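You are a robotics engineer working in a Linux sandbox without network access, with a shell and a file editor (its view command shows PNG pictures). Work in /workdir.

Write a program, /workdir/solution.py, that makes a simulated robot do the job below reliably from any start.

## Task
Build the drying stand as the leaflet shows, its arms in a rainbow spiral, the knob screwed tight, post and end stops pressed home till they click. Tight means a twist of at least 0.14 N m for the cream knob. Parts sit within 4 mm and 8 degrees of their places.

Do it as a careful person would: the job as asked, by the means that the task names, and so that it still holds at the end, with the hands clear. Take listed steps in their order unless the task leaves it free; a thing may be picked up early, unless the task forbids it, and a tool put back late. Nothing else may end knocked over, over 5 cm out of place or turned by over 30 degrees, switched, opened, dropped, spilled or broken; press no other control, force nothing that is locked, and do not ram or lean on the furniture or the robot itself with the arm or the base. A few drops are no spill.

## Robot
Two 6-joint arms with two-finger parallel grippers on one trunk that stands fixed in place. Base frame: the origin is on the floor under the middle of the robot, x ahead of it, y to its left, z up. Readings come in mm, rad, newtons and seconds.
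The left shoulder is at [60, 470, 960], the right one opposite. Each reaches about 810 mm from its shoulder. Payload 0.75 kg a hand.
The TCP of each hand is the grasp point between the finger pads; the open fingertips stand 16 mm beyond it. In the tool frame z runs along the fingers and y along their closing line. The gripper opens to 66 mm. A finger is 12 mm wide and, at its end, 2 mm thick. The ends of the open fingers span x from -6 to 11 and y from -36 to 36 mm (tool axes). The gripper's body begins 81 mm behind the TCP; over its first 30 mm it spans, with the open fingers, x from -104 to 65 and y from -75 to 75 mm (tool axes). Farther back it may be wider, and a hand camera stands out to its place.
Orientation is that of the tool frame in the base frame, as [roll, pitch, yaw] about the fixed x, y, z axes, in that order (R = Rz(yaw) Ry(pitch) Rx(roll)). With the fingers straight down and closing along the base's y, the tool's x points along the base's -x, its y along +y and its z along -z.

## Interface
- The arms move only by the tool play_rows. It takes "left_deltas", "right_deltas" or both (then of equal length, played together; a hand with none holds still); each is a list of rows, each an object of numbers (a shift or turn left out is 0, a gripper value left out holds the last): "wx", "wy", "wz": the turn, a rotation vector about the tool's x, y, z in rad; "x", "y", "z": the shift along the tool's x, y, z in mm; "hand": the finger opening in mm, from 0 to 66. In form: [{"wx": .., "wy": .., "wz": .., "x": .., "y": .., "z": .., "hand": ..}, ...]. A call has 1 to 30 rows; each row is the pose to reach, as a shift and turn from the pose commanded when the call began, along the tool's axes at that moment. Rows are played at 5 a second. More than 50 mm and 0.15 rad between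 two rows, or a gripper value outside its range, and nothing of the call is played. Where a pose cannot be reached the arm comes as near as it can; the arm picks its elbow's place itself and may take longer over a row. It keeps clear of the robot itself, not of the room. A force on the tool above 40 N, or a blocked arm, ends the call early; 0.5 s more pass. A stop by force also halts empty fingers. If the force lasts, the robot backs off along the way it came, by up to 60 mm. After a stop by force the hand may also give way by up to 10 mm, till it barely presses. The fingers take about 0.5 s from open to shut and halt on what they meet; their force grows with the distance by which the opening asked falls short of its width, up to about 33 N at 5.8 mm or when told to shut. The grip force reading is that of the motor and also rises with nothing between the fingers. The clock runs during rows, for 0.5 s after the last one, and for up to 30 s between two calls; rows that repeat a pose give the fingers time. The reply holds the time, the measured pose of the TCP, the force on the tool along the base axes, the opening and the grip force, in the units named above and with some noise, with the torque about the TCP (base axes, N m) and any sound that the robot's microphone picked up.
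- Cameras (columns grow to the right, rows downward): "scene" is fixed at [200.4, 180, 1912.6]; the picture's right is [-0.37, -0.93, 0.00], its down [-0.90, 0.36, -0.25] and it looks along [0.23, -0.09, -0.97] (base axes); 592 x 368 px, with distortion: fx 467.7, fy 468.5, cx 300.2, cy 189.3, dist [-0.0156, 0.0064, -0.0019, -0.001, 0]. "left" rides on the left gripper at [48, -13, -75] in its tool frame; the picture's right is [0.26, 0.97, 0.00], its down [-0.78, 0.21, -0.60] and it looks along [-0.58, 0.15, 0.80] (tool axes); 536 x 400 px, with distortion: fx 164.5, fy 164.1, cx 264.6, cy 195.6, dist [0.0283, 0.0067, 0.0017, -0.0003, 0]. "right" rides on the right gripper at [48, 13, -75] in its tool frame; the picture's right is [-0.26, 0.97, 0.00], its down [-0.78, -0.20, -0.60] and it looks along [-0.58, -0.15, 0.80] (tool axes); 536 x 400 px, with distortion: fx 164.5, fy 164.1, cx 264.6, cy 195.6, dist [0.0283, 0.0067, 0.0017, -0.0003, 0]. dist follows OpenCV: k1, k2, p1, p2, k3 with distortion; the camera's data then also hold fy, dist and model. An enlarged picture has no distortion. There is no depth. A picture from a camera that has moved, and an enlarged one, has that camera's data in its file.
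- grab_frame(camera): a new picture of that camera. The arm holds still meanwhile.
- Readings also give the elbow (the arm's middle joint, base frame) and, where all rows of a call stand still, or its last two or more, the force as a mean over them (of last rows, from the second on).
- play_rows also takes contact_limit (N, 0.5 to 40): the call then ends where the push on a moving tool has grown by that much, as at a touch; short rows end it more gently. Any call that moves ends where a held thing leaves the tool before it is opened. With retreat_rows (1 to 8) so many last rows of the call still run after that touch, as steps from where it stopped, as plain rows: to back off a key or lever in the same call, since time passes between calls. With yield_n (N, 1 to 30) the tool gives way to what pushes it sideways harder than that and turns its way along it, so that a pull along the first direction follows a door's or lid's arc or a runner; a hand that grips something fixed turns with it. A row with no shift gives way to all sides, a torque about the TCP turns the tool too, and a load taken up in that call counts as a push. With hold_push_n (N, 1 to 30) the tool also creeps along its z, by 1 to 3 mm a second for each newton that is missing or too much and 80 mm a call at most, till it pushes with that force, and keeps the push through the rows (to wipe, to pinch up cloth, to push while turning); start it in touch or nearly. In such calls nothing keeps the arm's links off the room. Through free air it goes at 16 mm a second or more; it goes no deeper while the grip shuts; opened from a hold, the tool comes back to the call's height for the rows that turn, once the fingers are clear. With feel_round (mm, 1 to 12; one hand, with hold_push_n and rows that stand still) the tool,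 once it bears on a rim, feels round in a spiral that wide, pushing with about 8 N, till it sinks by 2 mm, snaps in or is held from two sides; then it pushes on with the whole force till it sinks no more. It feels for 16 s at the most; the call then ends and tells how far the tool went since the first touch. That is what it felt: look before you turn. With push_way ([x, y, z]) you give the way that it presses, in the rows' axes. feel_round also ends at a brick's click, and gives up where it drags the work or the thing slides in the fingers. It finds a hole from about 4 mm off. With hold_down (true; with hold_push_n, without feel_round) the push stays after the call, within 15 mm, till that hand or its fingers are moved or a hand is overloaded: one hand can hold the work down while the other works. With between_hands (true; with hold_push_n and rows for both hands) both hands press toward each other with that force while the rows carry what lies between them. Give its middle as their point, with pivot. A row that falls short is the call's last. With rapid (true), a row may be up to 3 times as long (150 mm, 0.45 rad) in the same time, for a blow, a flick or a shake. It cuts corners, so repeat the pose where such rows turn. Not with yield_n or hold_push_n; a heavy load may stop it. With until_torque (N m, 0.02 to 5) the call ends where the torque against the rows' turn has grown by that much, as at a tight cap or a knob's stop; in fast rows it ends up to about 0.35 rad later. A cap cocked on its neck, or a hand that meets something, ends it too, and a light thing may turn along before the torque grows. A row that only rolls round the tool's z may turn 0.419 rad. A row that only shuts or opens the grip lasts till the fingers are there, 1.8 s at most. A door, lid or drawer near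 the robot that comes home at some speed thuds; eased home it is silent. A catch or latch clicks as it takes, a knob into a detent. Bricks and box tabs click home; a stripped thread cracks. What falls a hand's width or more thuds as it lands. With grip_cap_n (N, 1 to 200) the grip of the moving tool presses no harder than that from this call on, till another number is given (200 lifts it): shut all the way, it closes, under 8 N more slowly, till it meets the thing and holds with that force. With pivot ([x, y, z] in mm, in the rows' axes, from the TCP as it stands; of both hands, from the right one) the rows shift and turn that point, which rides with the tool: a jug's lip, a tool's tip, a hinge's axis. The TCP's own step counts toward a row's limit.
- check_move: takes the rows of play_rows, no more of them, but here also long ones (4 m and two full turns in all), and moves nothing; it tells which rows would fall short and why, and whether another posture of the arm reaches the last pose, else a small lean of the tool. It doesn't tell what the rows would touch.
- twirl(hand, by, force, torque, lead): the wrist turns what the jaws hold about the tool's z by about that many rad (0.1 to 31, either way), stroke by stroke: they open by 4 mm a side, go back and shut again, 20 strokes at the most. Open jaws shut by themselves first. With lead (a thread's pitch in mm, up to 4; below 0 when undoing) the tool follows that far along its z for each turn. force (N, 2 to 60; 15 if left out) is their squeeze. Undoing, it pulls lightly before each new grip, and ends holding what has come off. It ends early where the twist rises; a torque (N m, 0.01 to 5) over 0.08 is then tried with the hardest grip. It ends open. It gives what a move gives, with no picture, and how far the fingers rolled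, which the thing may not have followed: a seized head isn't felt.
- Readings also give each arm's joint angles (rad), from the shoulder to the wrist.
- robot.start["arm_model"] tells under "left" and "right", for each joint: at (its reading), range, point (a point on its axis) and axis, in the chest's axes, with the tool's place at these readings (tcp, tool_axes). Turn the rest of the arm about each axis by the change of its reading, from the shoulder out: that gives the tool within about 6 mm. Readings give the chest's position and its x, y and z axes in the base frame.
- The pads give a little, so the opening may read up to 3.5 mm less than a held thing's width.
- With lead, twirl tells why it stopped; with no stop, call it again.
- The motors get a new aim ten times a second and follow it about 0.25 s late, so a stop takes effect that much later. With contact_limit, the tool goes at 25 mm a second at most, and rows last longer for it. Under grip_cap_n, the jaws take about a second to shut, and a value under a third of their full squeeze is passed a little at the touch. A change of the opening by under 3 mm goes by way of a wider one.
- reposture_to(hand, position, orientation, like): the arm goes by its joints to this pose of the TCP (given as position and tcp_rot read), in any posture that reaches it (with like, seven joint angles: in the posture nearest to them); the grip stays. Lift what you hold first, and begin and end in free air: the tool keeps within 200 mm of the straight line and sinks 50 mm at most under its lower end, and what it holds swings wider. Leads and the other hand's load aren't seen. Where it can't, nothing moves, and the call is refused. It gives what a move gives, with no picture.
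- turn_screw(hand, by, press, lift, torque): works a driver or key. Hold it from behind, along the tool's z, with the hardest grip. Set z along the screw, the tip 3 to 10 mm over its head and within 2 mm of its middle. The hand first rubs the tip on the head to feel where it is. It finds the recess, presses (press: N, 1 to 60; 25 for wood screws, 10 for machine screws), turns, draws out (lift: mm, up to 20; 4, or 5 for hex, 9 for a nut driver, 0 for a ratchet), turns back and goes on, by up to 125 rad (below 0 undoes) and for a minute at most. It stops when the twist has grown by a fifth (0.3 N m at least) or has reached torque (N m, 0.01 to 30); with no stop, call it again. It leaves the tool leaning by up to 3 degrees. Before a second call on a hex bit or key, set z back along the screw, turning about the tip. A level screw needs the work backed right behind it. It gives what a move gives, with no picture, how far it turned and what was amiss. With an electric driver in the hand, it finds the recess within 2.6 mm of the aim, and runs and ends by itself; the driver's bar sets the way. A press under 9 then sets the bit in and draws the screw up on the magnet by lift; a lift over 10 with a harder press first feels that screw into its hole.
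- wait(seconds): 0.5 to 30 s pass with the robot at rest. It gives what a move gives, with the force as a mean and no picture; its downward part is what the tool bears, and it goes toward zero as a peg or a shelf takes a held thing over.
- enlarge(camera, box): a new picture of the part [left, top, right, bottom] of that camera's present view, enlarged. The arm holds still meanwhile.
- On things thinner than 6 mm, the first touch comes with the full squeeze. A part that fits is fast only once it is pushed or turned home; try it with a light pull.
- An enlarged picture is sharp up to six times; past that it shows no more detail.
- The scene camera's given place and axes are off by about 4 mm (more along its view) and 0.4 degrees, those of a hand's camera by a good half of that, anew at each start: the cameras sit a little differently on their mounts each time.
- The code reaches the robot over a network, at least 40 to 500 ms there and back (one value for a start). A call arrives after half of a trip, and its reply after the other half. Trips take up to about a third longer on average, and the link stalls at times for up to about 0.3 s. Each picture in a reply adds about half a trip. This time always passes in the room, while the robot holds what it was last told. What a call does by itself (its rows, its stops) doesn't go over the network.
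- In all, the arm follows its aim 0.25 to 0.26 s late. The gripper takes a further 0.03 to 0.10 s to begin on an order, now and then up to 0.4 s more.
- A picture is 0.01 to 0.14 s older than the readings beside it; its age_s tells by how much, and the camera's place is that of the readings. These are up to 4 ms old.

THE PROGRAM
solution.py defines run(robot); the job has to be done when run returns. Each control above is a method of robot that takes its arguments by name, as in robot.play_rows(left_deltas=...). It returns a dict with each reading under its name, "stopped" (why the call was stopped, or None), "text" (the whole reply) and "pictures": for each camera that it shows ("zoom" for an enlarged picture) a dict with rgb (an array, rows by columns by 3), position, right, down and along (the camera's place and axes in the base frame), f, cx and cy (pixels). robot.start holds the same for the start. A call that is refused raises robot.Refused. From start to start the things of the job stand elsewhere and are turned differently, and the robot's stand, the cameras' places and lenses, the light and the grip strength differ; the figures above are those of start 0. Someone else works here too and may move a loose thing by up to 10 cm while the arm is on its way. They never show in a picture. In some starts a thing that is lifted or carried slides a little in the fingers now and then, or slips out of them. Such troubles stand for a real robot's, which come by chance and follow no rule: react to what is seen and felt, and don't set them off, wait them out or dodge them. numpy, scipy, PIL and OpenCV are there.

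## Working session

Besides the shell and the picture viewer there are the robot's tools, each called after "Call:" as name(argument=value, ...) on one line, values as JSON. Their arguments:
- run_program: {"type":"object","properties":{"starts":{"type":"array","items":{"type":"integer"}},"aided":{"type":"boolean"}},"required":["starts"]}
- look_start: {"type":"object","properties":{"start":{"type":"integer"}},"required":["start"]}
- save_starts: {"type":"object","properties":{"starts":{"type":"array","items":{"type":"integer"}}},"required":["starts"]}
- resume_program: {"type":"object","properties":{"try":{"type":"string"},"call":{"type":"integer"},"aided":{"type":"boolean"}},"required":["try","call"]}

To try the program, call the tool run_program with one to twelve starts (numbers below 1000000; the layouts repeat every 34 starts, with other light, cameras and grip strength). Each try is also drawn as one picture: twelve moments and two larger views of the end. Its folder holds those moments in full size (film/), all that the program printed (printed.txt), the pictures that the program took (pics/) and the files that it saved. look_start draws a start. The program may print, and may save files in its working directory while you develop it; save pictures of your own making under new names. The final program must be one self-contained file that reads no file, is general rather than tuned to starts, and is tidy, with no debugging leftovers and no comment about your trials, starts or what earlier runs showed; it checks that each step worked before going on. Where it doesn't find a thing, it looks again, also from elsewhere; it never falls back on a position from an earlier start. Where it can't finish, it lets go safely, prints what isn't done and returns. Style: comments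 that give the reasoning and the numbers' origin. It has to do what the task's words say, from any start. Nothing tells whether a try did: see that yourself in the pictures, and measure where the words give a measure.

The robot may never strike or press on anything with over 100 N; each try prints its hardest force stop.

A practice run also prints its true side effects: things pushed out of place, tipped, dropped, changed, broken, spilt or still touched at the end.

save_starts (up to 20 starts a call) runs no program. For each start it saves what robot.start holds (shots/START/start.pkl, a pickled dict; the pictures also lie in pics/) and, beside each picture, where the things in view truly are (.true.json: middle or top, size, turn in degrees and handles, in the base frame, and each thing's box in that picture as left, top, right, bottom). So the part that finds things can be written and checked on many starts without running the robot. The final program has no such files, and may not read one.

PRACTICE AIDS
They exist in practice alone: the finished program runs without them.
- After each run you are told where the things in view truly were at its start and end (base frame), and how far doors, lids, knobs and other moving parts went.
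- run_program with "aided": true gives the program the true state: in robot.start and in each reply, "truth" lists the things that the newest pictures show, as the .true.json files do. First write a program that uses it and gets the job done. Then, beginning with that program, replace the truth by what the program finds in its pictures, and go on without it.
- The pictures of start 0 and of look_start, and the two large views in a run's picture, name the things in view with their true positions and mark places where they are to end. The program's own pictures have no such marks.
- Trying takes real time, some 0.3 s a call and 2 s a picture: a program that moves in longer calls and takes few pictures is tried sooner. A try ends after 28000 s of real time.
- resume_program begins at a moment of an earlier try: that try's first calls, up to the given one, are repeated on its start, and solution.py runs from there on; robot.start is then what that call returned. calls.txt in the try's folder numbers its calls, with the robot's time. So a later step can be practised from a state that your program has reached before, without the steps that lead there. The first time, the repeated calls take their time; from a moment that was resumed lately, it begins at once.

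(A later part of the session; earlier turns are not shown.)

```bash
cd /workdir; cat src/e_finding.py src/f_world.py
```

```text
from d_views import *

# ------------------------------------------------------- finding the parts
# The leaflet's order of the arms, bottom first, with their hues in degrees.
HUES = {"red": 0, "orange": 27, "yellow": 50, "green": 135, "blue": 210, "purple": 270}
CELL = 1.5  # mm a pixel in top views
WHOLE_TABLE = np.array([[150.0, -850.0], [850.0, 700.0]])


class TopView:
    """Pictures laid onto the table, rows along x and columns along y."""

    def __init__(self, region, floor=lambda x, y: MAT_TOP + 0 * x):
        self.corner = np.array(region[0], float)
        self.size = (np.ceil((np.array(region[1]) - self.corner) / CELL / 4) * 4).astype(int)
        # Projected at every fourth cell, and filled in between.
        self.x, self.y = np.meshgrid(*[c + CELL * (np.arange(0, n, 4) + 1.5) for c, n in zip(self.corner, self.size)],
                                     indexing="ij")
        self.floor = floor(self.x, self.y)

    def lay(self, view, height):
        """The part of the map that the view shows, its colours at that height, and their worth."""
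        camera = view.pose()
        near = carry(inv(camera), np.stack([self.x, self.y, self.floor + height], -1))
        pixels = view.pixels(near)
        steep = (camera[2, 3] - self.floor - height) / np.linalg.norm(near, axis=-1)
        coarse = near[..., 2] / view.focal[0] / np.maximum(steep, 0.05)  # mm a pixel
        worth = view.within(pixels, 0) * (near[..., 2] > 20) * (steep > 0.4) * steep ** 2 / (1 + (coarse / 1.5) ** 4)
        rows, columns = np.nonzero(worth > 0.01)
        if len(rows) < 20:
            return None
        part = np.s_[rows.min():rows.max() + 1, columns.min():columns.max() + 1]
        pixels, worth = (cv2.resize(a[part].astype(np.float32), None, fx=4, fy=4) for a in (pixels, worth))
        sigma = float(np.clip(np.round(0.8 * CELL / np.median(coarse[rows, columns])) / 2, 0.5, 4))
        colours = cv2.remap(view.blurred(sigma), pixels, None, cv2.INTER_LINEAR)
        worth *= cv2.erode(cv2.remap(view.open_area, pixels, None, cv2.INTER_NEAREST), np.ones((3, 3))) > 0
        return tuple(slice(4 * s.start, 4 * s.stop) for s in part), colours, worth

    def colours(self, views, height=0.0):
        total = np.zeros((*self.size, 4), np.float32)
        for part, colours, worth in filter(None, (self.lay(v, height) for v in views)):
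            total[part] += np.dstack([colours * worth[..., None], worth])
        return (total[..., :3] / (total[..., 3:] + 1e-6)).astype(np.uint8)

    def edges(self, views, height):
        """Edges that all pictures show at this height, as vectors of twice their direction."""
        total = np.zeros((*self.size, 3), np.float32)
        for part, colours, worth in filter(None, (self.lay(v, height) for v in views)):
            along_x, along_y = (cv2.Sobel(colours, cv2.CV_32F, *d, scale=1 / 8) for d in ((0, 1), (1, 0)))
            xx, yy, xy = ((a * b) @ np.ones(3, np.float32)
                          for a, b in ((along_x, along_x), (along_y, along_y), (along_x, along_y)))
            gain = worth / (xx + yy + 8 ** 2)
            total[part] += np.dstack([(xx - yy) * gain, 2 * xy * gain, worth])
        return total[..., :2] / (total[..., 2:] + 0.02)

    def matches(self, edges, shape, rest, height, headings):
        """The best places and headings for the shape's outline from above, lying as rest says."""
        points, tangents = shape.outline(inv(rest)[:3, :3] @ [0, 0, 1e4])
        points, tangents = carry(rest, points), tangents @ rest[:3, :3].T
        keep = (np.abs(points[:, 2] - height) < 7.5) & (np.abs(tangents[:, 2]) < 0.5)
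        points, directions = points[keep], np.arctan2(tangents[keep, 1], tangents[keep, 0]) + np.pi / 2
        middle = np.r_[(points.min(0) + points.max(0))[:2] / 2, 0]
        half = int(np.linalg.norm((points - middle)[:, :2], axis=1).max() / CELL) + 2
        best, angles = np.full(self.size, -1.0, np.float32), np.zeros(self.size)
        for angle in headings:
            cells = np.round(carry(turn(2, angle), points - middle)[:, :2] / CELL).astype(int) + half
            cells, first = np.unique(cells, axis=0, return_index=True)
            score = 0
            for k, wave in enumerate((np.cos, np.sin)):
                kernel = np.zeros((2 * half + 1,) * 2, np.float32)
                kernel[tuple(cells.T)] = wave(2 * (directions[first] + angle)) / len(cells)
                score = score + cv2.filter2D(edges[..., k], -1, kernel, borderType=cv2.BORDER_CONSTANT)
            angles[score > best] = angle
            best = np.maximum(best, score)
        found = []
        for _ in range(40):
            cell = np.unravel_index(best.argmax(), best.shape)
            found.append((best[cell], shift(*(self.corner + CELL * np.array(cell))) @ turn(2, angles[cell])
                          @ shift(*-middle) @ rest))
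            cv2.circle(best, (int(cell[1]), int(cell[0])), 8, -1, -1)
        return found


def hue_and_depth(colours):
    hue, saturation, value = cv2.split(cv2.cvtColor(colours, cv2.COLOR_RGB2HSV))
    return hue * 2.0, saturation / 255, value


def align_roughly(arms, views):
    """First estimate of the arms' errors: a spot on the table must lie alike in all pictures."""
    top, sift, height = TopView(WHOLE_TABLE), cv2.SIFT_create(300, contrastThreshold=0.02), 8.0
    spots, looks, source = [], [], []
    for k, view in enumerate(views):
        laid = top.lay(view, height)
        if laid:
            part, colours, worth = laid
            inner = cv2.erode((worth > 0.02).astype(np.uint8), np.ones((7, 7)), borderValue=0)
            keys, descriptors = sift.detectAndCompute(colours.max(2), inner)
            for key, descriptor in zip(keys, [] if descriptors is None else descriptors):
                cell = np.array(key.pt[::-1]) + [part[0].start, part[1].start]
                spots.append([*(top.corner + CELL * cell), MAT_TOP + height, key.size, key.angle])
                looks.append(descriptor / np.linalg.norm(descriptor))
                source.append(k)
    spots, looks, source = np.array(spots), np.array(looks), np.array(source)
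    # The readings are off by up to 6 degrees, which is some 40 mm on the table for either picture.
    likeness = looks @ looks.T * ((cdist(spots[:, :2], spots[:, :2]) < 80) & (source[:, None] < source))
    one, two = np.nonzero(likeness > 0.85)
    alike = ((np.abs(np.log(spots[one, 3] / spots[two, 3])) < 0.3) & (np.abs(wrap(spots[one, 4] - spots[two, 4], 360)) < 20)
             & (cdist(*[[v.q for v in views]] * 2)[source[one], source[two]] > 0.1))
    one, two = one[alike], two[alike]
    if len(one) < 40:
        raise Trouble("the pictures have too little in common")
    model = joint_model(arms, views, [np.eye(4)])
    spread = np.tile(ERROR_SPREAD, len(arms))
    near = carry(model(np.r_[0 * spread, 0, 0, 0])[source, 0], spots[:, None, :3])

    def misses(x):
        cameras = inv(model(np.r_[x * spread, 0, 0, 0])[:, 0])[source]
        eyes, points = cameras[:, :3, 3], carry(cameras, near)[:, 0]
        places = eyes + (points - eyes) * (MAT_TOP + height - eyes[:, 2:]) / (points - eyes)[:, 2:]
        return (places[one] - places[two])[:, :2]

    x = np.zeros(len(spread))
    for tolerance in (40, 30, 20, 14, 10, 7, 5, 4, 3, 3):
        off = misses(x)
        slopes = np.stack([(misses(x + e) - off) / 1e-3 for e in np.eye(len(x)) * 1e-3], -1)
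        weights = 1 / (1 + (off ** 2).sum(1) / tolerance ** 2) ** 2 / (3 + tolerance) ** 2
        x -= np.linalg.solve(np.eye(len(x)) + np.einsum("p,pui,puj->ij", weights, slopes, slopes),
                             x + np.einsum("p,pui,pu->i", weights, slopes, off))
    model(np.r_[x * spread, 0, 0, 0], adopt=True)


def joint_model(arms, views, poses):
    """The model for fitting each arm's errors together with a shift and turn of each flat-lying thing."""
    count = len(arms) * len(ERROR_SPREAD)
    owner = np.array([arms.index(view.arm) for view in views])
    q, poses = np.array([view.q for view in views]), np.array(poses)

    def model(x, adopt=False):
        errors, moves = x[:count].reshape(len(arms), -1), x[count:].reshape(-1, 3).T
        moved = turn(2, moves[2]) @ poses
        moved[:, :3, 3] = poses[:, :3, 3] + np.c_[moves[0], moves[1], 0 * moves[0]]
        cameras = np.zeros((len(views), 4, 4))
        for k, arm in enumerate(arms):
            cameras[owner == k] = arm.tool(q[owner == k], errors[k]) @ arm.lens(errors[k])
            if adopt:
                arm.errors = errors[k]
        return moved if adopt else inv(cameras)[:, None] @ moved
    return model


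def align_finely(arms, views, shapes, poses, slack):
    """Fit the arms' errors and the poses of flat-lying things to all edges in all pictures."""
    model = joint_model(arms, views, poses)
    spread = np.r_[np.tile(ERROR_SPREAD, len(arms)), np.tile([10, 10, 0.1], len(poses))]
    search = slack * np.r_[np.tile(ERROR_SPREAD, len(arms)) / 12, np.tile([1, 1, 0.01], len(poses))]
    start = np.r_[np.ravel([arm.errors for arm in arms]), np.zeros(3 * len(poses))]
    return model(fit(views, shapes, model, spread, search, start=start)[0], adopt=True)
from e_finding import *

# ------------------------------------------------------ what lies where
FLAT, FLIPPED, LYING = np.eye(4), turn(0, np.pi), turn(1, np.pi / 2)
# The ways a thing may lie: its pose over the floor, the height of its clearest outline from
# above, and the headings to try (degrees: step and range). The first way is the usual one.
RESTS = {
    "foot": [(FLAT, 10, 1, 1)],
    "dish": [(FLAT, 20, 1, 1), (shift(z=18) @ FLIPPED, 14, 1, 1)],
    "arm": [(FLAT, 14, 3, 360), (shift(z=19) @ FLIPPED, 20, 3, 360), (shift(z=13) @ turn(0, np.pi / 2), 20, 3, 360)],
    "cradle": [(FLAT, 3, 1.5, 180)],
    "post": [(shift(z=7) @ LYING, 14, 2, 360)],
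    "sleeve": [(FLAT, 60, 1, 1), (shift(z=13) @ LYING, 14, 6, 180)],
    "knob": [(FLAT, 20, 1, 1), (shift(z=17) @ LYING, 14, 10, 360)],
    "collar": [(FLAT, 10, 1, 1)],
    "stop": [(FLAT, 20, 1, 1), (shift(z=9.5) @ LYING, 10, 10, 360)],
}
IN_CRADLE = shift(-100.3, 0, 18.6) @ LYING
STOPS = [f"{colour} arm's stop" for colour in HUES]
SURE = 0.55  # share of a part's outline that must lie on edges


class Part:
    def __init__(self, name, kind):
        self.name, self.kind = name, kind
        self.pose, self.state = None, "lost"  # or "loose", "held", "fitted"

    @property
    def shape(self):
        return SHAPES[self.kind]

    @property
    def middle(self):
        return carry(self.pose, self.shape.middle)[0]


def refine(views, things, frame, spread, search=None, others=(), rounds=6):
    """Fit one motion to all the things (shape, pose); spread and search are along the frame's axes.
    Returns the motion, and the share of the outlines on edges in all pictures and in the last."""
    cameras = inv(np.array([view.pose() for view in views]))[:, None]
    shapes, poses = zip(*things, *others)
    poses, moving = np.array(poses), np.arange(len(poses))[:, None, None] < len(things)

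    def motion(x):
        return frame @ twist(x) @ inv(frame)

    x, hits, counts = fit(views, shapes, lambda x: cameras @ np.where(moving, motion(x) @ poses, poses),
                          np.array(spread, float), search, rounds, wanted=len(things))
    return motion(x), hits.sum() / max(counts.sum(), 25), hits[-1].sum() / max(counts[-1].sum(), 25)


def best_views(views, point, count=8):
    """The pictures that show this place largest and from above."""
    def worth(view):
        camera = view.pose()
        near = carry(inv(camera), point)[0]
        pixel = view.pixels(near)
        if near[2] < 20 or not view.within(pixel, 10) or not view.open_area[int(pixel[1]), int(pixel[0])]:
            return 0
        return view.focal[0] * (camera[2, 3] - point[2]) / np.dot(near, near)
    return sorted([v for v in views if worth(v) > 0], key=worth)[-count:]


class World:
    """The mat and the parts, as last seen."""

    def __init__(self):
        kinds = {**{kind: kind for kind in RESTS if kind not in ("arm", "stop")},
                 **dict.fromkeys(HUES, "arm"), **dict.fromkeys(STOPS, "stop")}
        self.parts = {name: Part(name, kind) for name, kind in kinds.items()}
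        self.mat = None

    def inside_mat(self, x, y):
        """How far a place is within the mat's edge; below zero outside."""
        back = inv(self.mat)
        return np.minimum(*[MAT_SIZE[k] / 2 - np.abs(back[k, 0] * x + back[k, 1] * y + back[k, 3]) for k in (0, 1)])

    def floor(self, x, y):
        if self.mat is None:
            return MAT_TOP + 0 * x
        return np.where(self.inside_mat(x, y) > 0, MAT_TOP, TABLE_TOP)

    def others(self, *parts, around=None):
        """Shape and pose of all things but these that lie or stand somewhere known."""
        return [(p.shape, p.pose) for p in self.parts.values() if p not in parts and p.state in ("loose", "fitted")
                and (around is None or np.linalg.norm(p.middle - around) < 120 + p.shape.radius)]

    def taken(self, shape, pose):
        """Would a thing there share room with a part that is known already?"""
        inwards = shape.middle - shape.edges[::3, :3]
        points = carry(pose, shape.edges[::3, :3] + 5 * inwards / np.linalg.norm(inwards, axis=1)[:, None])
        return any(np.mean(other.distance(carry(inv(place), points)) < 0) > 0.15
                   for other, place in self.others(around=carry(pose, shape.middle)[0]))

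    def guesses(self, kind, views, top, maps, ways):
        """Rough poses for a part of this kind, the likeliest first."""
        cradle = self.parts["cradle"]
        if kind == "post" and cradle.state == "loose":
            yield from (cradle.pose @ turn(2, way) @ IN_CRADLE for way in (0, np.pi))
        for rest, height, step, span in RESTS[kind][ways]:
            if height not in maps:
                maps[height] = top.edges(views, height)
            for score, pose in top.matches(maps[height], SHAPES[kind], rest, height, np.arange(0, span, step) * DEG):
                if score > 0.15:
                    yield shift(z=self.floor(*carry(pose, SHAPES[kind].middle)[0, :2])) @ pose

    def checked(self, shape, pose, views):
        """Fit a guess to the pictures, flat as guessed and then free to lean. Returns share and pose."""
        middle = carry(pose, shape.middle)[0]
        near, others = best_views(views, middle), self.others(around=middle)
        if not near:
            return 0, pose
        best, tip = (0, pose), 4 / shape.radius
        # Before the mat is known the arms' errors are too, so that heights and tilts mean little.
        for leaning in (True,) if self.mat is None else (False, True):
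            motion, share, _ = refine(near, [(shape, pose)], shift(*middle),
                                      [5, 5, 4, 2 * tip, 2 * tip, 0.1] if leaning else [5, 5, 1.5, 1e-3, 1e-3, 0.1],
                                      [2, 2, 2, tip, tip, 0.02] if leaning else [2, 2, 1, 0, 0, 0.02], others, 5)
            if self.mat is None or share > best[0] + 0.04 and abs(carry(motion, middle)[0, 2] - middle[2]) < 5 + 3 * leaning:
                best = share, motion @ pose
            if best[0] > 0.7 or self.mat is None or abs(self.inside_mat(*middle[:2])) > shape.radius + 3:
                break  # only across the mat's edge may a part lean
        return best

    def search(self, views, kinds=RESTS, region=WHOLE_TABLE, sure=SURE):
        """Look for the lost parts of these kinds: big ones first, and the usual way of lying first."""
        top, maps = TopView(region, self.floor), {}
        for ways, kind in itertools.product((slice(0, 1), slice(1, None)), kinds):
            shape, lost = SHAPES[kind], [p for p in self.parts.values() if p.kind == kind and p.state == "lost"]
            found = []
            for pose in self.guesses(kind, views, top, maps, ways) if lost else ():
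                if not self.taken(shape, pose):
                    found.append(self.checked(shape, pose, views))
                if len(found) >= 2 * len(lost) + 3 or sum(f[0] > 0.7 for f in found) >= len(lost) + (kind == "post"):
                    break
            for share, pose in sorted(found, key=lambda f: -f[0]):
                if share > sure and lost and not self.taken(shape, pose):
                    part = self.parts[colour_of(views, pose)] if kind == "arm" else lost[0]
                    if part in lost:
                        lost.remove(part)
                        part.pose, part.state = pose, "loose"
                        note("found", part.name, share, pose[:3, 3], lean(pose) / DEG)  # dev
                elif share > 0.42: note("rejected", kind, share, pose[:3, 3])  # dev

    def find_mat(self, views):
        top = TopView(WHOLE_TABLE)
        headings = np.arange(-12, 12.1, 0.5) * DEG
        mat = shift(z=MAT_TOP) @ top.matches(top.edges(views, 0), SHAPES["mat"], FLAT, 0, headings)[0][1]
        self.mat = refine(views, [(SHAPES["mat"], mat)], mat, [8, 8, 0.01, 1e-5, 1e-5, 0.02],
                          [3, 3, 0, 0, 0, 0.005])[0] @ mat

    def calibrate(self, arms, views, slack):
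        """Fit the arms' errors to the parts that lie flat, well within the mat or well off it."""
        flat = [p for p in self.parts.values() if p.state == "loose" and lean(p.pose) < 6 * DEG
                and np.ptp(self.floor(*carry(p.pose, p.shape.edges[:, :3])[:, :2].T)) == 0]
        if len(flat) < 4:
            raise Trouble("too few parts are in sight")
        poses = [shift(*p.pose[:2, 3], self.floor(*p.middle[:2])) @ turn(2, heading(p.pose)) for p in flat]
        for part, pose in zip(flat, align_finely(arms, views, [p.shape for p in flat], poses, slack)):
            part.pose = pose

    def take_stock(self, arms, views):
        """From the first pictures: the arms' errors, by the big parts, and then all that lies there."""
        align_roughly(arms, views)
        self.search(views, ["foot", "dish", "arm"], sure=0.3)
        self.calibrate(arms, views, 2.0)
        self.calibrate(arms, views, 0.7)
        self.find_mat(views)
        for part in self.parts.values():
            part.state = "lost"
        self.search(views)
        self.calibrate(arms, views, 0.4)


def colour_of(views, pose):
    """The colour of the arm that lies there, from the hues along its bar."""
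    points = carry(pose, [(x, 0, 8) for x in range(20, 105, 5)])
    colours = []
    for view in best_views(views, carry(pose, SHAPES["arm"].middle)[0]):
        pixels = view.pixels(carry(inv(view.pose()), points))
        columns, rows = pixels[view.within(pixels)].round().astype(int).T
        colours.append(view.rgb[rows, columns][view.open_area[rows, columns] > 0])
    hue, saturation, _ = hue_and_depth(np.concatenate(colours)[None])
    mean = np.angle(np.sum(saturation * np.exp(1j * hue * DEG)), deg=True)
    return min(HUES, key=lambda name: abs(wrap(mean - HUES[name], 360)))
```

```bash
cd /workdir; cat src/g_planning.py src/h_hand.py
```

```text
from f_world import *

# ---------------------------------------------------------------- planning


def box_points(low, high, step=12):
    axes = [np.linspace(a, b, int(np.ceil((b - a) / step)) + 1) for a, b in zip(low, high)]
    points = np.stack(np.meshgrid(*axes), -1).reshape(-1, 3)
    return points[((points == low) | (points == high)).any(1)]


@functools.cache
def hand_points(side, opening):
    """Points all over a hand, in the tool's frame, and the room that each is to have (mm)."""
    heights = np.linspace(FINGER[-1, 0], FINGER[0, 0] - 1.5, 18)
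    finger = finger_points(np.array([np.interp(heights, FINGER[::-1, 0], c) for c in FINGER[::-1].T]).T, opening)
    points = np.concatenate([
        finger, finger * [1, -1, 1],
        box_points((-20, -75, -103), (27, 75, -70)),  # rail
        box_points((-104, -25, -133), (-45, 25, -88)),  # the big camera
        box_points((41, 4, -96), (62, 22, -74)) * [1, 1 if side == "right" else -1, 1],  # the small one
        box_points((-40, -30, -220), (30, 30, -103), 20)])  # motor and wrist
    return points, np.interp(points[:, 2], [-70, 10], [6, 0])


def pinch(height, depth, tilt):
    """Fingers on an upright thing: depth mm from their tips they pass its axis at about this
    height, but their lower corner stays 2 mm over its underside."""
    aside = np.clip(tilt / (20 * DEG), -1, 1) * (depth < 7) * 4
    height = max(height, 2 + depth * np.cos(tilt) + (8 - abs(aside)) * abs(np.sin(tilt)))
    return shift(z=height) @ pointing(0, tilt) @ shift(-aside, 0, depth - 16)


def grasps(places, height, depth, tilts, liked):
    """All tool poses in a part's frame for these places and tilts, and how much each is disliked."""
    tilts = np.array(tilts) * DEG
    poses = np.array(places)[:, None] @ np.array([pinch(height, depth, t) for t in tilts])
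    dislike = np.tile(((tilts - liked * DEG) / (35 * DEG)) ** 2, len(places))
    return poses.reshape(-1, 4, 4), dislike


AROUND = turn(2, np.arange(0, 360, 15) * DEG)
SIXTHS, HALVES = AROUND[::4], AROUND[::12]
SMALL_TILTS, BIG_TILTS = range(-45, 50, 5), [t for t in range(-90, 95, 5) if abs(t) >= 40]
# The width between the fingers, and the grasps. A positive tilt has the camera underneath.
WIDTHS = {"foot": 36, "post": 14, "dish": 3, "sleeve": 26, "arm": 8, "collar": 30, "knob": 34, "stop": 19}
GRASPS = {
    "foot": grasps(AROUND, 29, 12, SMALL_TILTS, 10),
    "post": grasps([t @ shift(z=z) for t in AROUND[::2] for z in (0, 15, 30)], 72, 10, BIG_TILTS, 60),
    "dish": grasps([t @ shift(y=y) for t in AROUND for y in (-55, 55)], 11, 6, SMALL_TILTS, 20),
    "sleeve": grasps(AROUND, 42, 12, range(-90, 95, 5), 40),
    "arm": grasps([shift(x) @ t for x in (42, 50, 58) for t in HALVES], 7, 5, SMALL_TILTS, -10),
    "collar": grasps(AROUND, 5, 3, SMALL_TILTS, 0),
    "knob": grasps(AROUND, 14, 11, SMALL_TILTS, 0),
    "stop": grasps(AROUND, 11, 8, SMALL_TILTS, 0),
}
STAND_OFF = 65  # mm from which a part is looked at before the fingers go round it
LIFT = 45
SIGHT = np.array([-0.17, 0, 0.985])  # from the camera, well clear of the fingertips


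class Planner(Arm):
    """An arm that knows the room it needs."""

    def __init__(self, robot, side, world):
        super().__init__(robot, side)
        self.world = world
        self.load, self.grip = None, None  # the part that is held, and its pose in the tool's frame

    def room(self, q, opening, things, load=()):
        """For each set of readings, the least room (mm) that hand, forearm and load have to spare."""
        q = np.atleast_2d(q)
        points, needs = hand_points(self.side, round(opening))
        points, needs = np.r_[points, np.reshape(load, (-1, 3))], np.r_[needs, np.zeros(len(load)), [45] * 8]
        elbow, wrist = (SHOULDER[self.side] + frame[:, None, :3, 3] for frame in links(q)[2:4])
        points = np.concatenate([carry(self.tool(q), points),
                                 elbow + np.linspace(0, 1, 8)[:, None] * (wrist - elbow)], 1)
        spare = points[..., 2] - self.world.floor(points[..., 0], points[..., 1]) - needs
        least = np.minimum(spare.min(1), 40)
        for shape, pose in [(SHAPES["behind"], self.world.mat), *things]:
            near = shape.distance(carry(inv(pose), points[:, ::25].reshape(-1, 3))).reshape(len(q), -1).min(1) < 100
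            if near.any():
                least[near] = np.minimum(least[near], (shape.distance(carry(inv(pose), points[near])) - needs).min(1))
        return least

    def strain(self, q):
        """How awkward postures are: near a joint's end, stretched out, or with the wrist straight."""
        soft = np.array([20, 15, 25, 60, 20, 30]) * DEG
        nearness = np.maximum(1 - np.minimum(q - LOWEST, HIGHEST - q) / soft, 0)
        return np.nan_to_num((nearness ** 2).sum(-1) * 3 + 0.1 * q[..., 5] ** 2, nan=np.inf)

    def raised(self, pose, height):
        """The pose lifted, and drawn in a little, as the reach shrinks with the height."""
        inwards = SHOULDER[self.side][:2] - pose[..., :2, 3]
        inwards *= 0.2 * height / np.linalg.norm(inwards, axis=-1, keepdims=True)
        return shift(inwards[..., 0], inwards[..., 1], height) @ pose

    def taking(self, poses):
        """Readings (on the last axis but one) for taking hold at these tool poses: before, there, after."""
        return self.solve(np.stack([poses @ shift(z=-STAND_OFF), poses, self.raised(poses, LIFT)], -3))

    def giving(self, poses, rise):
        """The same for coming down by rise mm to these tool poses and backing away."""
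        return self.solve(np.stack([shift(z=rise) @ poses, poses, poses @ shift(z=-40)], -3))

    def spare(self, q, part, things):
        """The room along the way through these readings, with the fingers open for the part."""
        return self.room(np.concatenate([np.linspace(q[0], q[1], 5), np.linspace(q[1], q[2], 3)[1:]]),
                         WIDTHS[part.kind] + 16, things).min()

    def plan(self, part, goals, rise, start=None, cost=0.0, more=()):
        """The best way to bring the part to one of the goals, from start or as it is held.
        Returns (cost, grasp, goal), or None."""
        held = start is None and self.load is part
        start = part.pose if start is None else start
        holds, dislike = (inv(self.grip)[None], np.zeros(1)) if held else GRASPS[part.kind]
        things = [*self.world.others(part), *more]
        taking = self.taking(start @ holds)
        costs = dislike + (0 if held else self.strain(taking).max(-1))
        able = np.nonzero(np.isfinite(costs))[0]
        giving = self.giving(np.array(goals)[:, None] @ holds[able], rise)
        costs = costs[able] + np.reshape(cost, (-1, 1)) + self.strain(giving).max(-1)
        known = {}

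        def tightness(q, pose):
            key = tuple(np.round(q[1], 3))
            if key not in known:
                spare = min(self.spare(q, part, things), self.clear_of(part, pose, q[1]))
                known[key] = np.inf if spare < -1 else max(2 - spare, 0) / 2
            return known[key]

        best = None
        for g, k in zip(*np.unravel_index(np.argsort(costs, axis=None), costs.shape)):
            total = costs[g, k]
            if total >= (best[0] if best else np.inf):
                break
            total += 0 if held else tightness(taking[able[k]], start)
            total += tightness(giving[g, k], goals[g]) if total < np.inf else 0
            if total < (best[0] if best else np.inf):
                best = total, holds[able[k]], goals[g]
        return best

    def ease(self, part, starts, goals, rise):
        """The least strain with which the part could be brought to a goal from each start, room aside."""
        holds, dislike = GRASPS[part.kind]
        costs = dislike + self.strain(self.giving(goals[:, None] @ holds, rise)).max(-1).min(0)
        able = np.argsort(costs)[:len(costs) // 2]
        near = np.linalg.norm(starts[:, :2, 3] - SHOULDER[self.side][:2], axis=1) < 760
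        ease = np.full(len(starts), np.inf)
        ease[near] = (costs[able] + self.strain(self.solve(starts[near, None] @ holds[able]))).min(1)
        return ease

    def clear_of(self, part, pose, q):
        """The room between a part and the hand that holds it, the fingers apart."""
        points, needs = hand_points(self.side, WIDTHS[part.kind])
        body = points[:, 2] < -69
        return (part.shape.distance(carry(inv(pose) @ self.tool(q), points[body])) - needs[body]).min()

    def vantage(self, point, distance, earlier=()):
        """Readings at which the camera sees the point past the fingers, unlike at the earlier ones."""
        turns = pointing(np.arange(0, 360, 20)[:, None] * DEG, np.arange(-30, 46, 15) * DEG).reshape(-1, 4, 4)
        q = self.solve(shift(*point) @ turns @ shift(*-self.mount[:3, 3] - distance * SIGHT))
        sights = turns[:, :3, :3] @ SIGHT
        costs = self.strain(q) + 0.3 * np.abs(q - self.q).sum(1) + 4 * (1 + sights[:, 2])
        for tool in map(self.tool, earlier):
            costs += 4 * np.exp(-np.sum((sights - tool[:3, :3] @ SIGHT) ** 2, 1) / 0.15) + turns[:, :3, 0] @ tool[:3, 0]
        for k in np.argsort(costs):
            if np.isfinite(costs[k]) and self.room(q[k], self.opening, self.world.others())[0] > 15:
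                return q[k]
        raise Trouble("the place can't be looked at")

    def route(self, goal, opening):
        """Readings to pass on the way to the goal: straight if there is room, else over the top."""
        things = self.world.others()
        load = carry(self.grip, self.load.shape.edges[::12, :3]) if self.load else ()

        def spare(a, b):
            path = np.r_[[a], between(a, b, 0.3)]
            return path, self.room(path, opening, things, load)

        def ways_out(q):
            """Postures higher up that are reached from q without coming closer to anything."""
            tool, ways = self.tool(q), [[]]
            for back, height in ((0, 50), (0, 110), (60, 0), (60, 80), (0, 180), (60, 170), (0, 260)):
                for way in ([self.solve(self.raised(tool @ shift(z=-back), height))], [q - [0, height / 500, 0, 0, 0, 0]]):
                    if np.all(way[0] >= LOWEST):
                        room = spare(q, way[0])[1]
                        if room.min() >= min(room[0] - 1.5, 15):
                            ways.append(way)
                            break
            return ways

        best = (-np.inf, [])
        for hard in (False, True):
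            ways = itertools.product(ways_out(self.q), ways_out(goal)) if hard else [([], [])]
            for out, back in sorted(ways, key=lambda w: np.abs(np.diff([self.q, *w[0], *w[1], goal], axis=0)).sum()):
                path, room = spare((out or [self.q])[0], (back or [goal])[0])
                # The arm trails its aim, so the room has to grow with the distance from both ends.
                places = carry(self.tool(path), [(0, 0, 0), (-100, 0, -100)])
                ends = [np.linalg.norm(places - places[k], axis=2).max(1) for k in (0, -1)]
                wanted = np.minimum(22, np.minimum(room[0] + 0.1 * ends[0], room[-1] + 0.1 * ends[1]) - 1.5)
                if np.all(room >= wanted):
                    return out + back + [goal]
                best = max(best, (room.min(), out + back + [goal]), key=lambda b: b[0])
        if best[0] < 3:
            raise Trouble("no free way for the hand")
        return best[1]
from g_planning import *

# ------------------------------------------------- moving, looking, holding
PARKED = shift(330, -560, 1050) @ pointing(-20 * DEG, 0)  # for the right hand
MIRROR = np.diag([1.0, -1, 1, 1])


class Hand(Planner):
    def __init__(self, robot, side, world):
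        super().__init__(robot, side, world)
        self.wide = View(robot.start["pictures"][side], self)

    def own(self, pose):
        """A pose for the right hand, mirrored if this is the left."""
        return pose if self.side == "right" else MIRROR @ pose @ MIRROR

    def move(self, path, opening=None, free=True):
        if not np.isfinite(path).all():
            raise Trouble("a pose is out of reach")
        moved = np.abs(path[-1] - self.q) > 3 * FRICTION
        stopped = self.follow(path, opening)
        note("   move", self.side, len(path), (path[-1] - self.q) * 1000, "bias", self.bias * 1000, self.force)  # dev
        if stopped:
            raise Trouble(f"the {self.side} hand was stopped: {stopped}")
        if free:
            self.bias += 0.4 * moved * np.clip(path[-1] - self.q, -0.03, 0.03)

    def travel(self, goal, opening=None):
        """Go to these readings by a free way, halting at its corners so as not to cut them."""
        if not np.isfinite(goal).all():
            raise Trouble("a pose is out of reach")
        corners = self.route(goal, max(self.opening, opening or 0))
        self.move(np.concatenate([[*between(a, b, 0.7 if self.load else 0.9), b]
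                                  for a, b in itertools.pairwise([self.q, *corners])]), opening)

    def glide(self, pose, step=10, opening=None, free=True):
        """Go to a tool pose in a straight line, step mm a row."""
        now = self.tool()
        way = untwist(inv(now) @ pose)
        rows = int(max(np.linalg.norm(way[:3]) / step, np.linalg.norm(way[3:]) / 0.08)) + 1
        self.move(self.solve(np.array([now @ twist(way * (k + 1) / rows) for k in range(rows)])), opening, free)

    def settle(self, pose, point, tolerance):
        """Bring a point of the tool to where this pose has it. The big joints move in jerks of
        2 mm, so the last bit is left to the wrist, which turns the tool by a trifle for it."""
        for tries in range(7):
            miss = (carry(pose, point) - carry(self.tool(), point))[0]
            note("   settle", miss)  # dev
            if np.hypot(*miss[:2]) < tolerance and abs(miss[2]) < max(tolerance, 1.3):
                return
            step = self.solve(pose) - self.q
            if not np.isfinite(step).all():
                raise Trouble("a pose is out of reach")
            if np.linalg.norm(miss) < 4 and (abs(miss[2]) < 1.3 or tries > 2):
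                moves = jacobian(self.q, point)[:3, 3:5] * [[1], [1], [0.3]]
                step = np.r_[0, 0, 0, np.linalg.solve(moves.T @ moves + 400 * np.eye(2), moves.T @ (miss * [1, 1, 0.3])), 0]
            way = np.sign(step) * (np.abs(step) > 0.0006)
            lead = way * np.maximum(FRICTION, way * (self.aim - self.rest(self.q)))
            if self.play([self.rest(self.q) + np.abs(way) * step + lead] * 2):
                raise Trouble(f"the {self.side} hand met something")

    def fingers(self, opening, **options):
        self.play([self.aim] * 3, opening, **options)

    def park(self):
        self.travel(self.solve(self.own(PARKED)), 0)

    def picture(self, points=None):
        """A picture enlarged round these points, or of the whole view."""
        if points is None:
            return View(self.robot.grab_frame(camera=self.side)["pictures"][self.side], self)
        pixels, size = self.wide.pixels(carry(inv(self.tool() @ self.lens()), points)), self.wide.size
        low, high = np.clip(pixels.min(0), 0, size), np.clip(pixels.max(0), 0, size)
        half = size / 2 * np.clip(((high - low) / size).max(), 1 / 6, 0.9)
        middle = np.clip((low + high) / 2, half, size - half)
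        box = np.r_[middle - half, middle + half].round().astype(int).tolist()
        return View(self.robot.enlarge(camera=self.side, box=box)["pictures"]["zoom"], self)

    def look_round(self, place, distance, count=3):
        """Pictures of a place's surroundings from several sides."""
        views, stations = [], []
        for _ in range(count):
            stations.append(self.vantage(place, distance, stations))
            self.travel(stations[-1], None if self.load else 0)
            views += [self.picture(), self.picture(ball(place, 0.5 * distance))]
        return views

    def look_at(self, part, views, search=3.0):
        """Take one more picture of a part that is not held, and fit its pose to all of them."""
        views.append(self.picture(ball(part.middle, part.shape.radius + 2 * search + 2)))
        tip = 1 / part.shape.radius
        motion, share, last = refine(views, [(part.shape, part.pose)], shift(*part.middle),
                                     [4, 4, 2, 0.01 + tip / 4, 0.01 + tip / 4, 0.06],
                                     np.array([1, 1, 0.5, 0.003, 0.003, 0.01]) * search,
                                     self.world.others(part, around=part.middle))
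        note("  look_at", part.name, share, last, carry(motion, part.middle)[0] - part.middle, untwist(motion)[3:] / DEG)  # dev
        note.picture(views[-1], [(part.shape, motion @ part.pose)], part.name)  # dev
        if last < 0.45:
            part.state = "lost"
            raise Trouble(f"the {part.name} is not where it was")
        part.pose = motion @ part.pose

    def grab(self, part, grasp):
        """Shut the fingers on a part, looking at it again and again on the way in."""
        width, views = WIDTHS[part.kind], []
        self.travel(self.solve(part.pose @ grasp @ shift(z=-STAND_OFF)), width + 20)
        self.look_at(part, views)
        self.glide(part.pose @ grasp @ shift(z=-28))
        self.look_at(part, views, 1.5)
        self.glide(part.pose @ grasp, 6, free=False)
        self.settle(part.pose @ grasp, TIP, 1.5 if part.kind != "foot" else 3)
        self.look_at(part, views, 1.0)
        self.fingers(0)
        note("  closed", self.opening)  # dev
        if not width - 5 < self.opening < width + 3 or self.opening < 0.3:
            self.fingers(width + 20)
            self.glide(self.tool() @ shift(z=-40))
            raise Trouble(f"the fingers missed the {part.name}")
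        self.load, part.state, self.grip = part, "held", inv(self.tool()) @ part.pose
        self.grip[1, 3] -= (self.grip @ grasp)[1, 3]  # the fingers have centred it

    def take(self, part, grasp):
        self.grab(part, grasp)
        self.glide(self.raised(self.tool(), LIFT), 8)
        self.check_hold()

    def drag(self, goal):
        """Slide the held foot straight to the goal. It takes some 12 N, and 4 N of lift ease that."""
        for _ in range(3):
            now = self.tool() @ self.grip
            way, angle = goal[:3, 3] - now[:3, 3], wrap(heading(goal) - heading(now))
            length = np.hypot(*way[:2])
            note("   drag", way, angle / DEG, self.force, self.opening)  # dev
            if length < 8 and abs(angle) < 4 * DEG:
                break
            shares = np.linspace(0, 1, int(max(length / 10, abs(angle) / 0.04)) + 2)
            path = self.solve(shift(*np.outer(way, shares)) @ shift(*now[:3, 3]) @ turn(2, angle * shares)
                              @ shift(*-now[:3, 3]) @ self.tool())
            pull = np.r_[way[:2] / max(length, 15) * 11, 4]
            self.move(path + self.lag(path, pull, TIP), free=False)
        self.play([self.rest(self.q)] * 2)

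    def read_socket(self, foot):
        """Find how the foot's hexagon is turned, from a close picture of it."""
        middle = carry(foot.pose, [0, 0, BOSS_HEIGHT])[0]
        view = self.picture(ball(middle, 24))
        fits = []
        for pose in foot.pose @ turn(2, np.arange(-24, 25, 12) * DEG):
            motion, share, _ = refine([view], [(SHAPES["socket"], pose)], shift(*middle), [2, 2, 0.5, 1e-3, 1e-3, 0.2],
                                      [1, 1, 0.2, 0, 0, 0.08])
            fits.append((share, motion @ pose))
        share, pose = max(fits, key=lambda f: f[0])
        note("  socket", [(round(s, 2), round(heading(p) / DEG, 1)) for s, p in fits])  # dev
        note.picture(view, [(SHAPES["socket"], pose)], "socket")  # dev
        foot.pose = foot.pose @ turn(2, heading(inv(foot.pose) @ pose))

    def check_hold(self, view=None):
        """See how the part sits in the fingers."""
        part, tool = self.load, self.tool()
        view = view or self.picture(ball(carry(tool @ self.grip, part.shape.edges[::9, :3]), 6))
        motion, share, _ = refine([view], [(part.shape, tool @ self.grip)], tool @ shift(*TIP),
                                  [2, 1.5, 2, 0.02, 0.06, 0.02], [1.5, 1.5, 1.5, 0.01, 0.03, 0.01],
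                                  self.world.others(around=tool[:3, 3]))
        note("  hold", part.name, share, untwist(inv(tool) @ motion @ tool) / [1, 1, 1, DEG, DEG, DEG], self.opening)  # dev
        note.picture(view, [(part.shape, motion @ tool @ self.grip)], "hold")  # dev
        self.grip = inv(tool) @ motion @ tool @ self.grip
        part.pose = tool @ self.grip

    def let_go(self, state):
        """Ease off, open the fingers and draw them back."""
        part = self.load
        part.pose, part.state, self.load = self.tool() @ self.grip, state, None
        self.fingers(WIDTHS[part.kind] + 14)
        self.glide(self.tool() @ shift(z=-40), 8)

    def put(self, goals, cost=0.0):
        """Set the held part down on the table in one of these poses."""
        part = self.load
        plan = self.plan(part, goals, LIFT, cost=cost)
        if not plan:
            raise Trouble(f"no place is in reach for the {part.name}")
        self.travel(self.solve(shift(z=LIFT) @ plan[2] @ inv(self.grip)))
        self.check_hold()
        self.glide(shift(z=7) @ plan[2] @ inv(self.grip))
        self.glide(shift(z=-2) @ plan[2] @ inv(self.grip), 3, free=False)
        self.let_go("loose")
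        part.pose = plan[2]
        self.look_at(part, [])


TIP = np.array([0.0, 0.0, 10.0])  # the middle of the pads


def ball(points, radius):
    """Points that span the room within radius of the given ones."""
    return (np.atleast_2d(points)[:, None] + radius * np.r_[np.eye(3), -np.eye(3)]).reshape(-1, 3)
```

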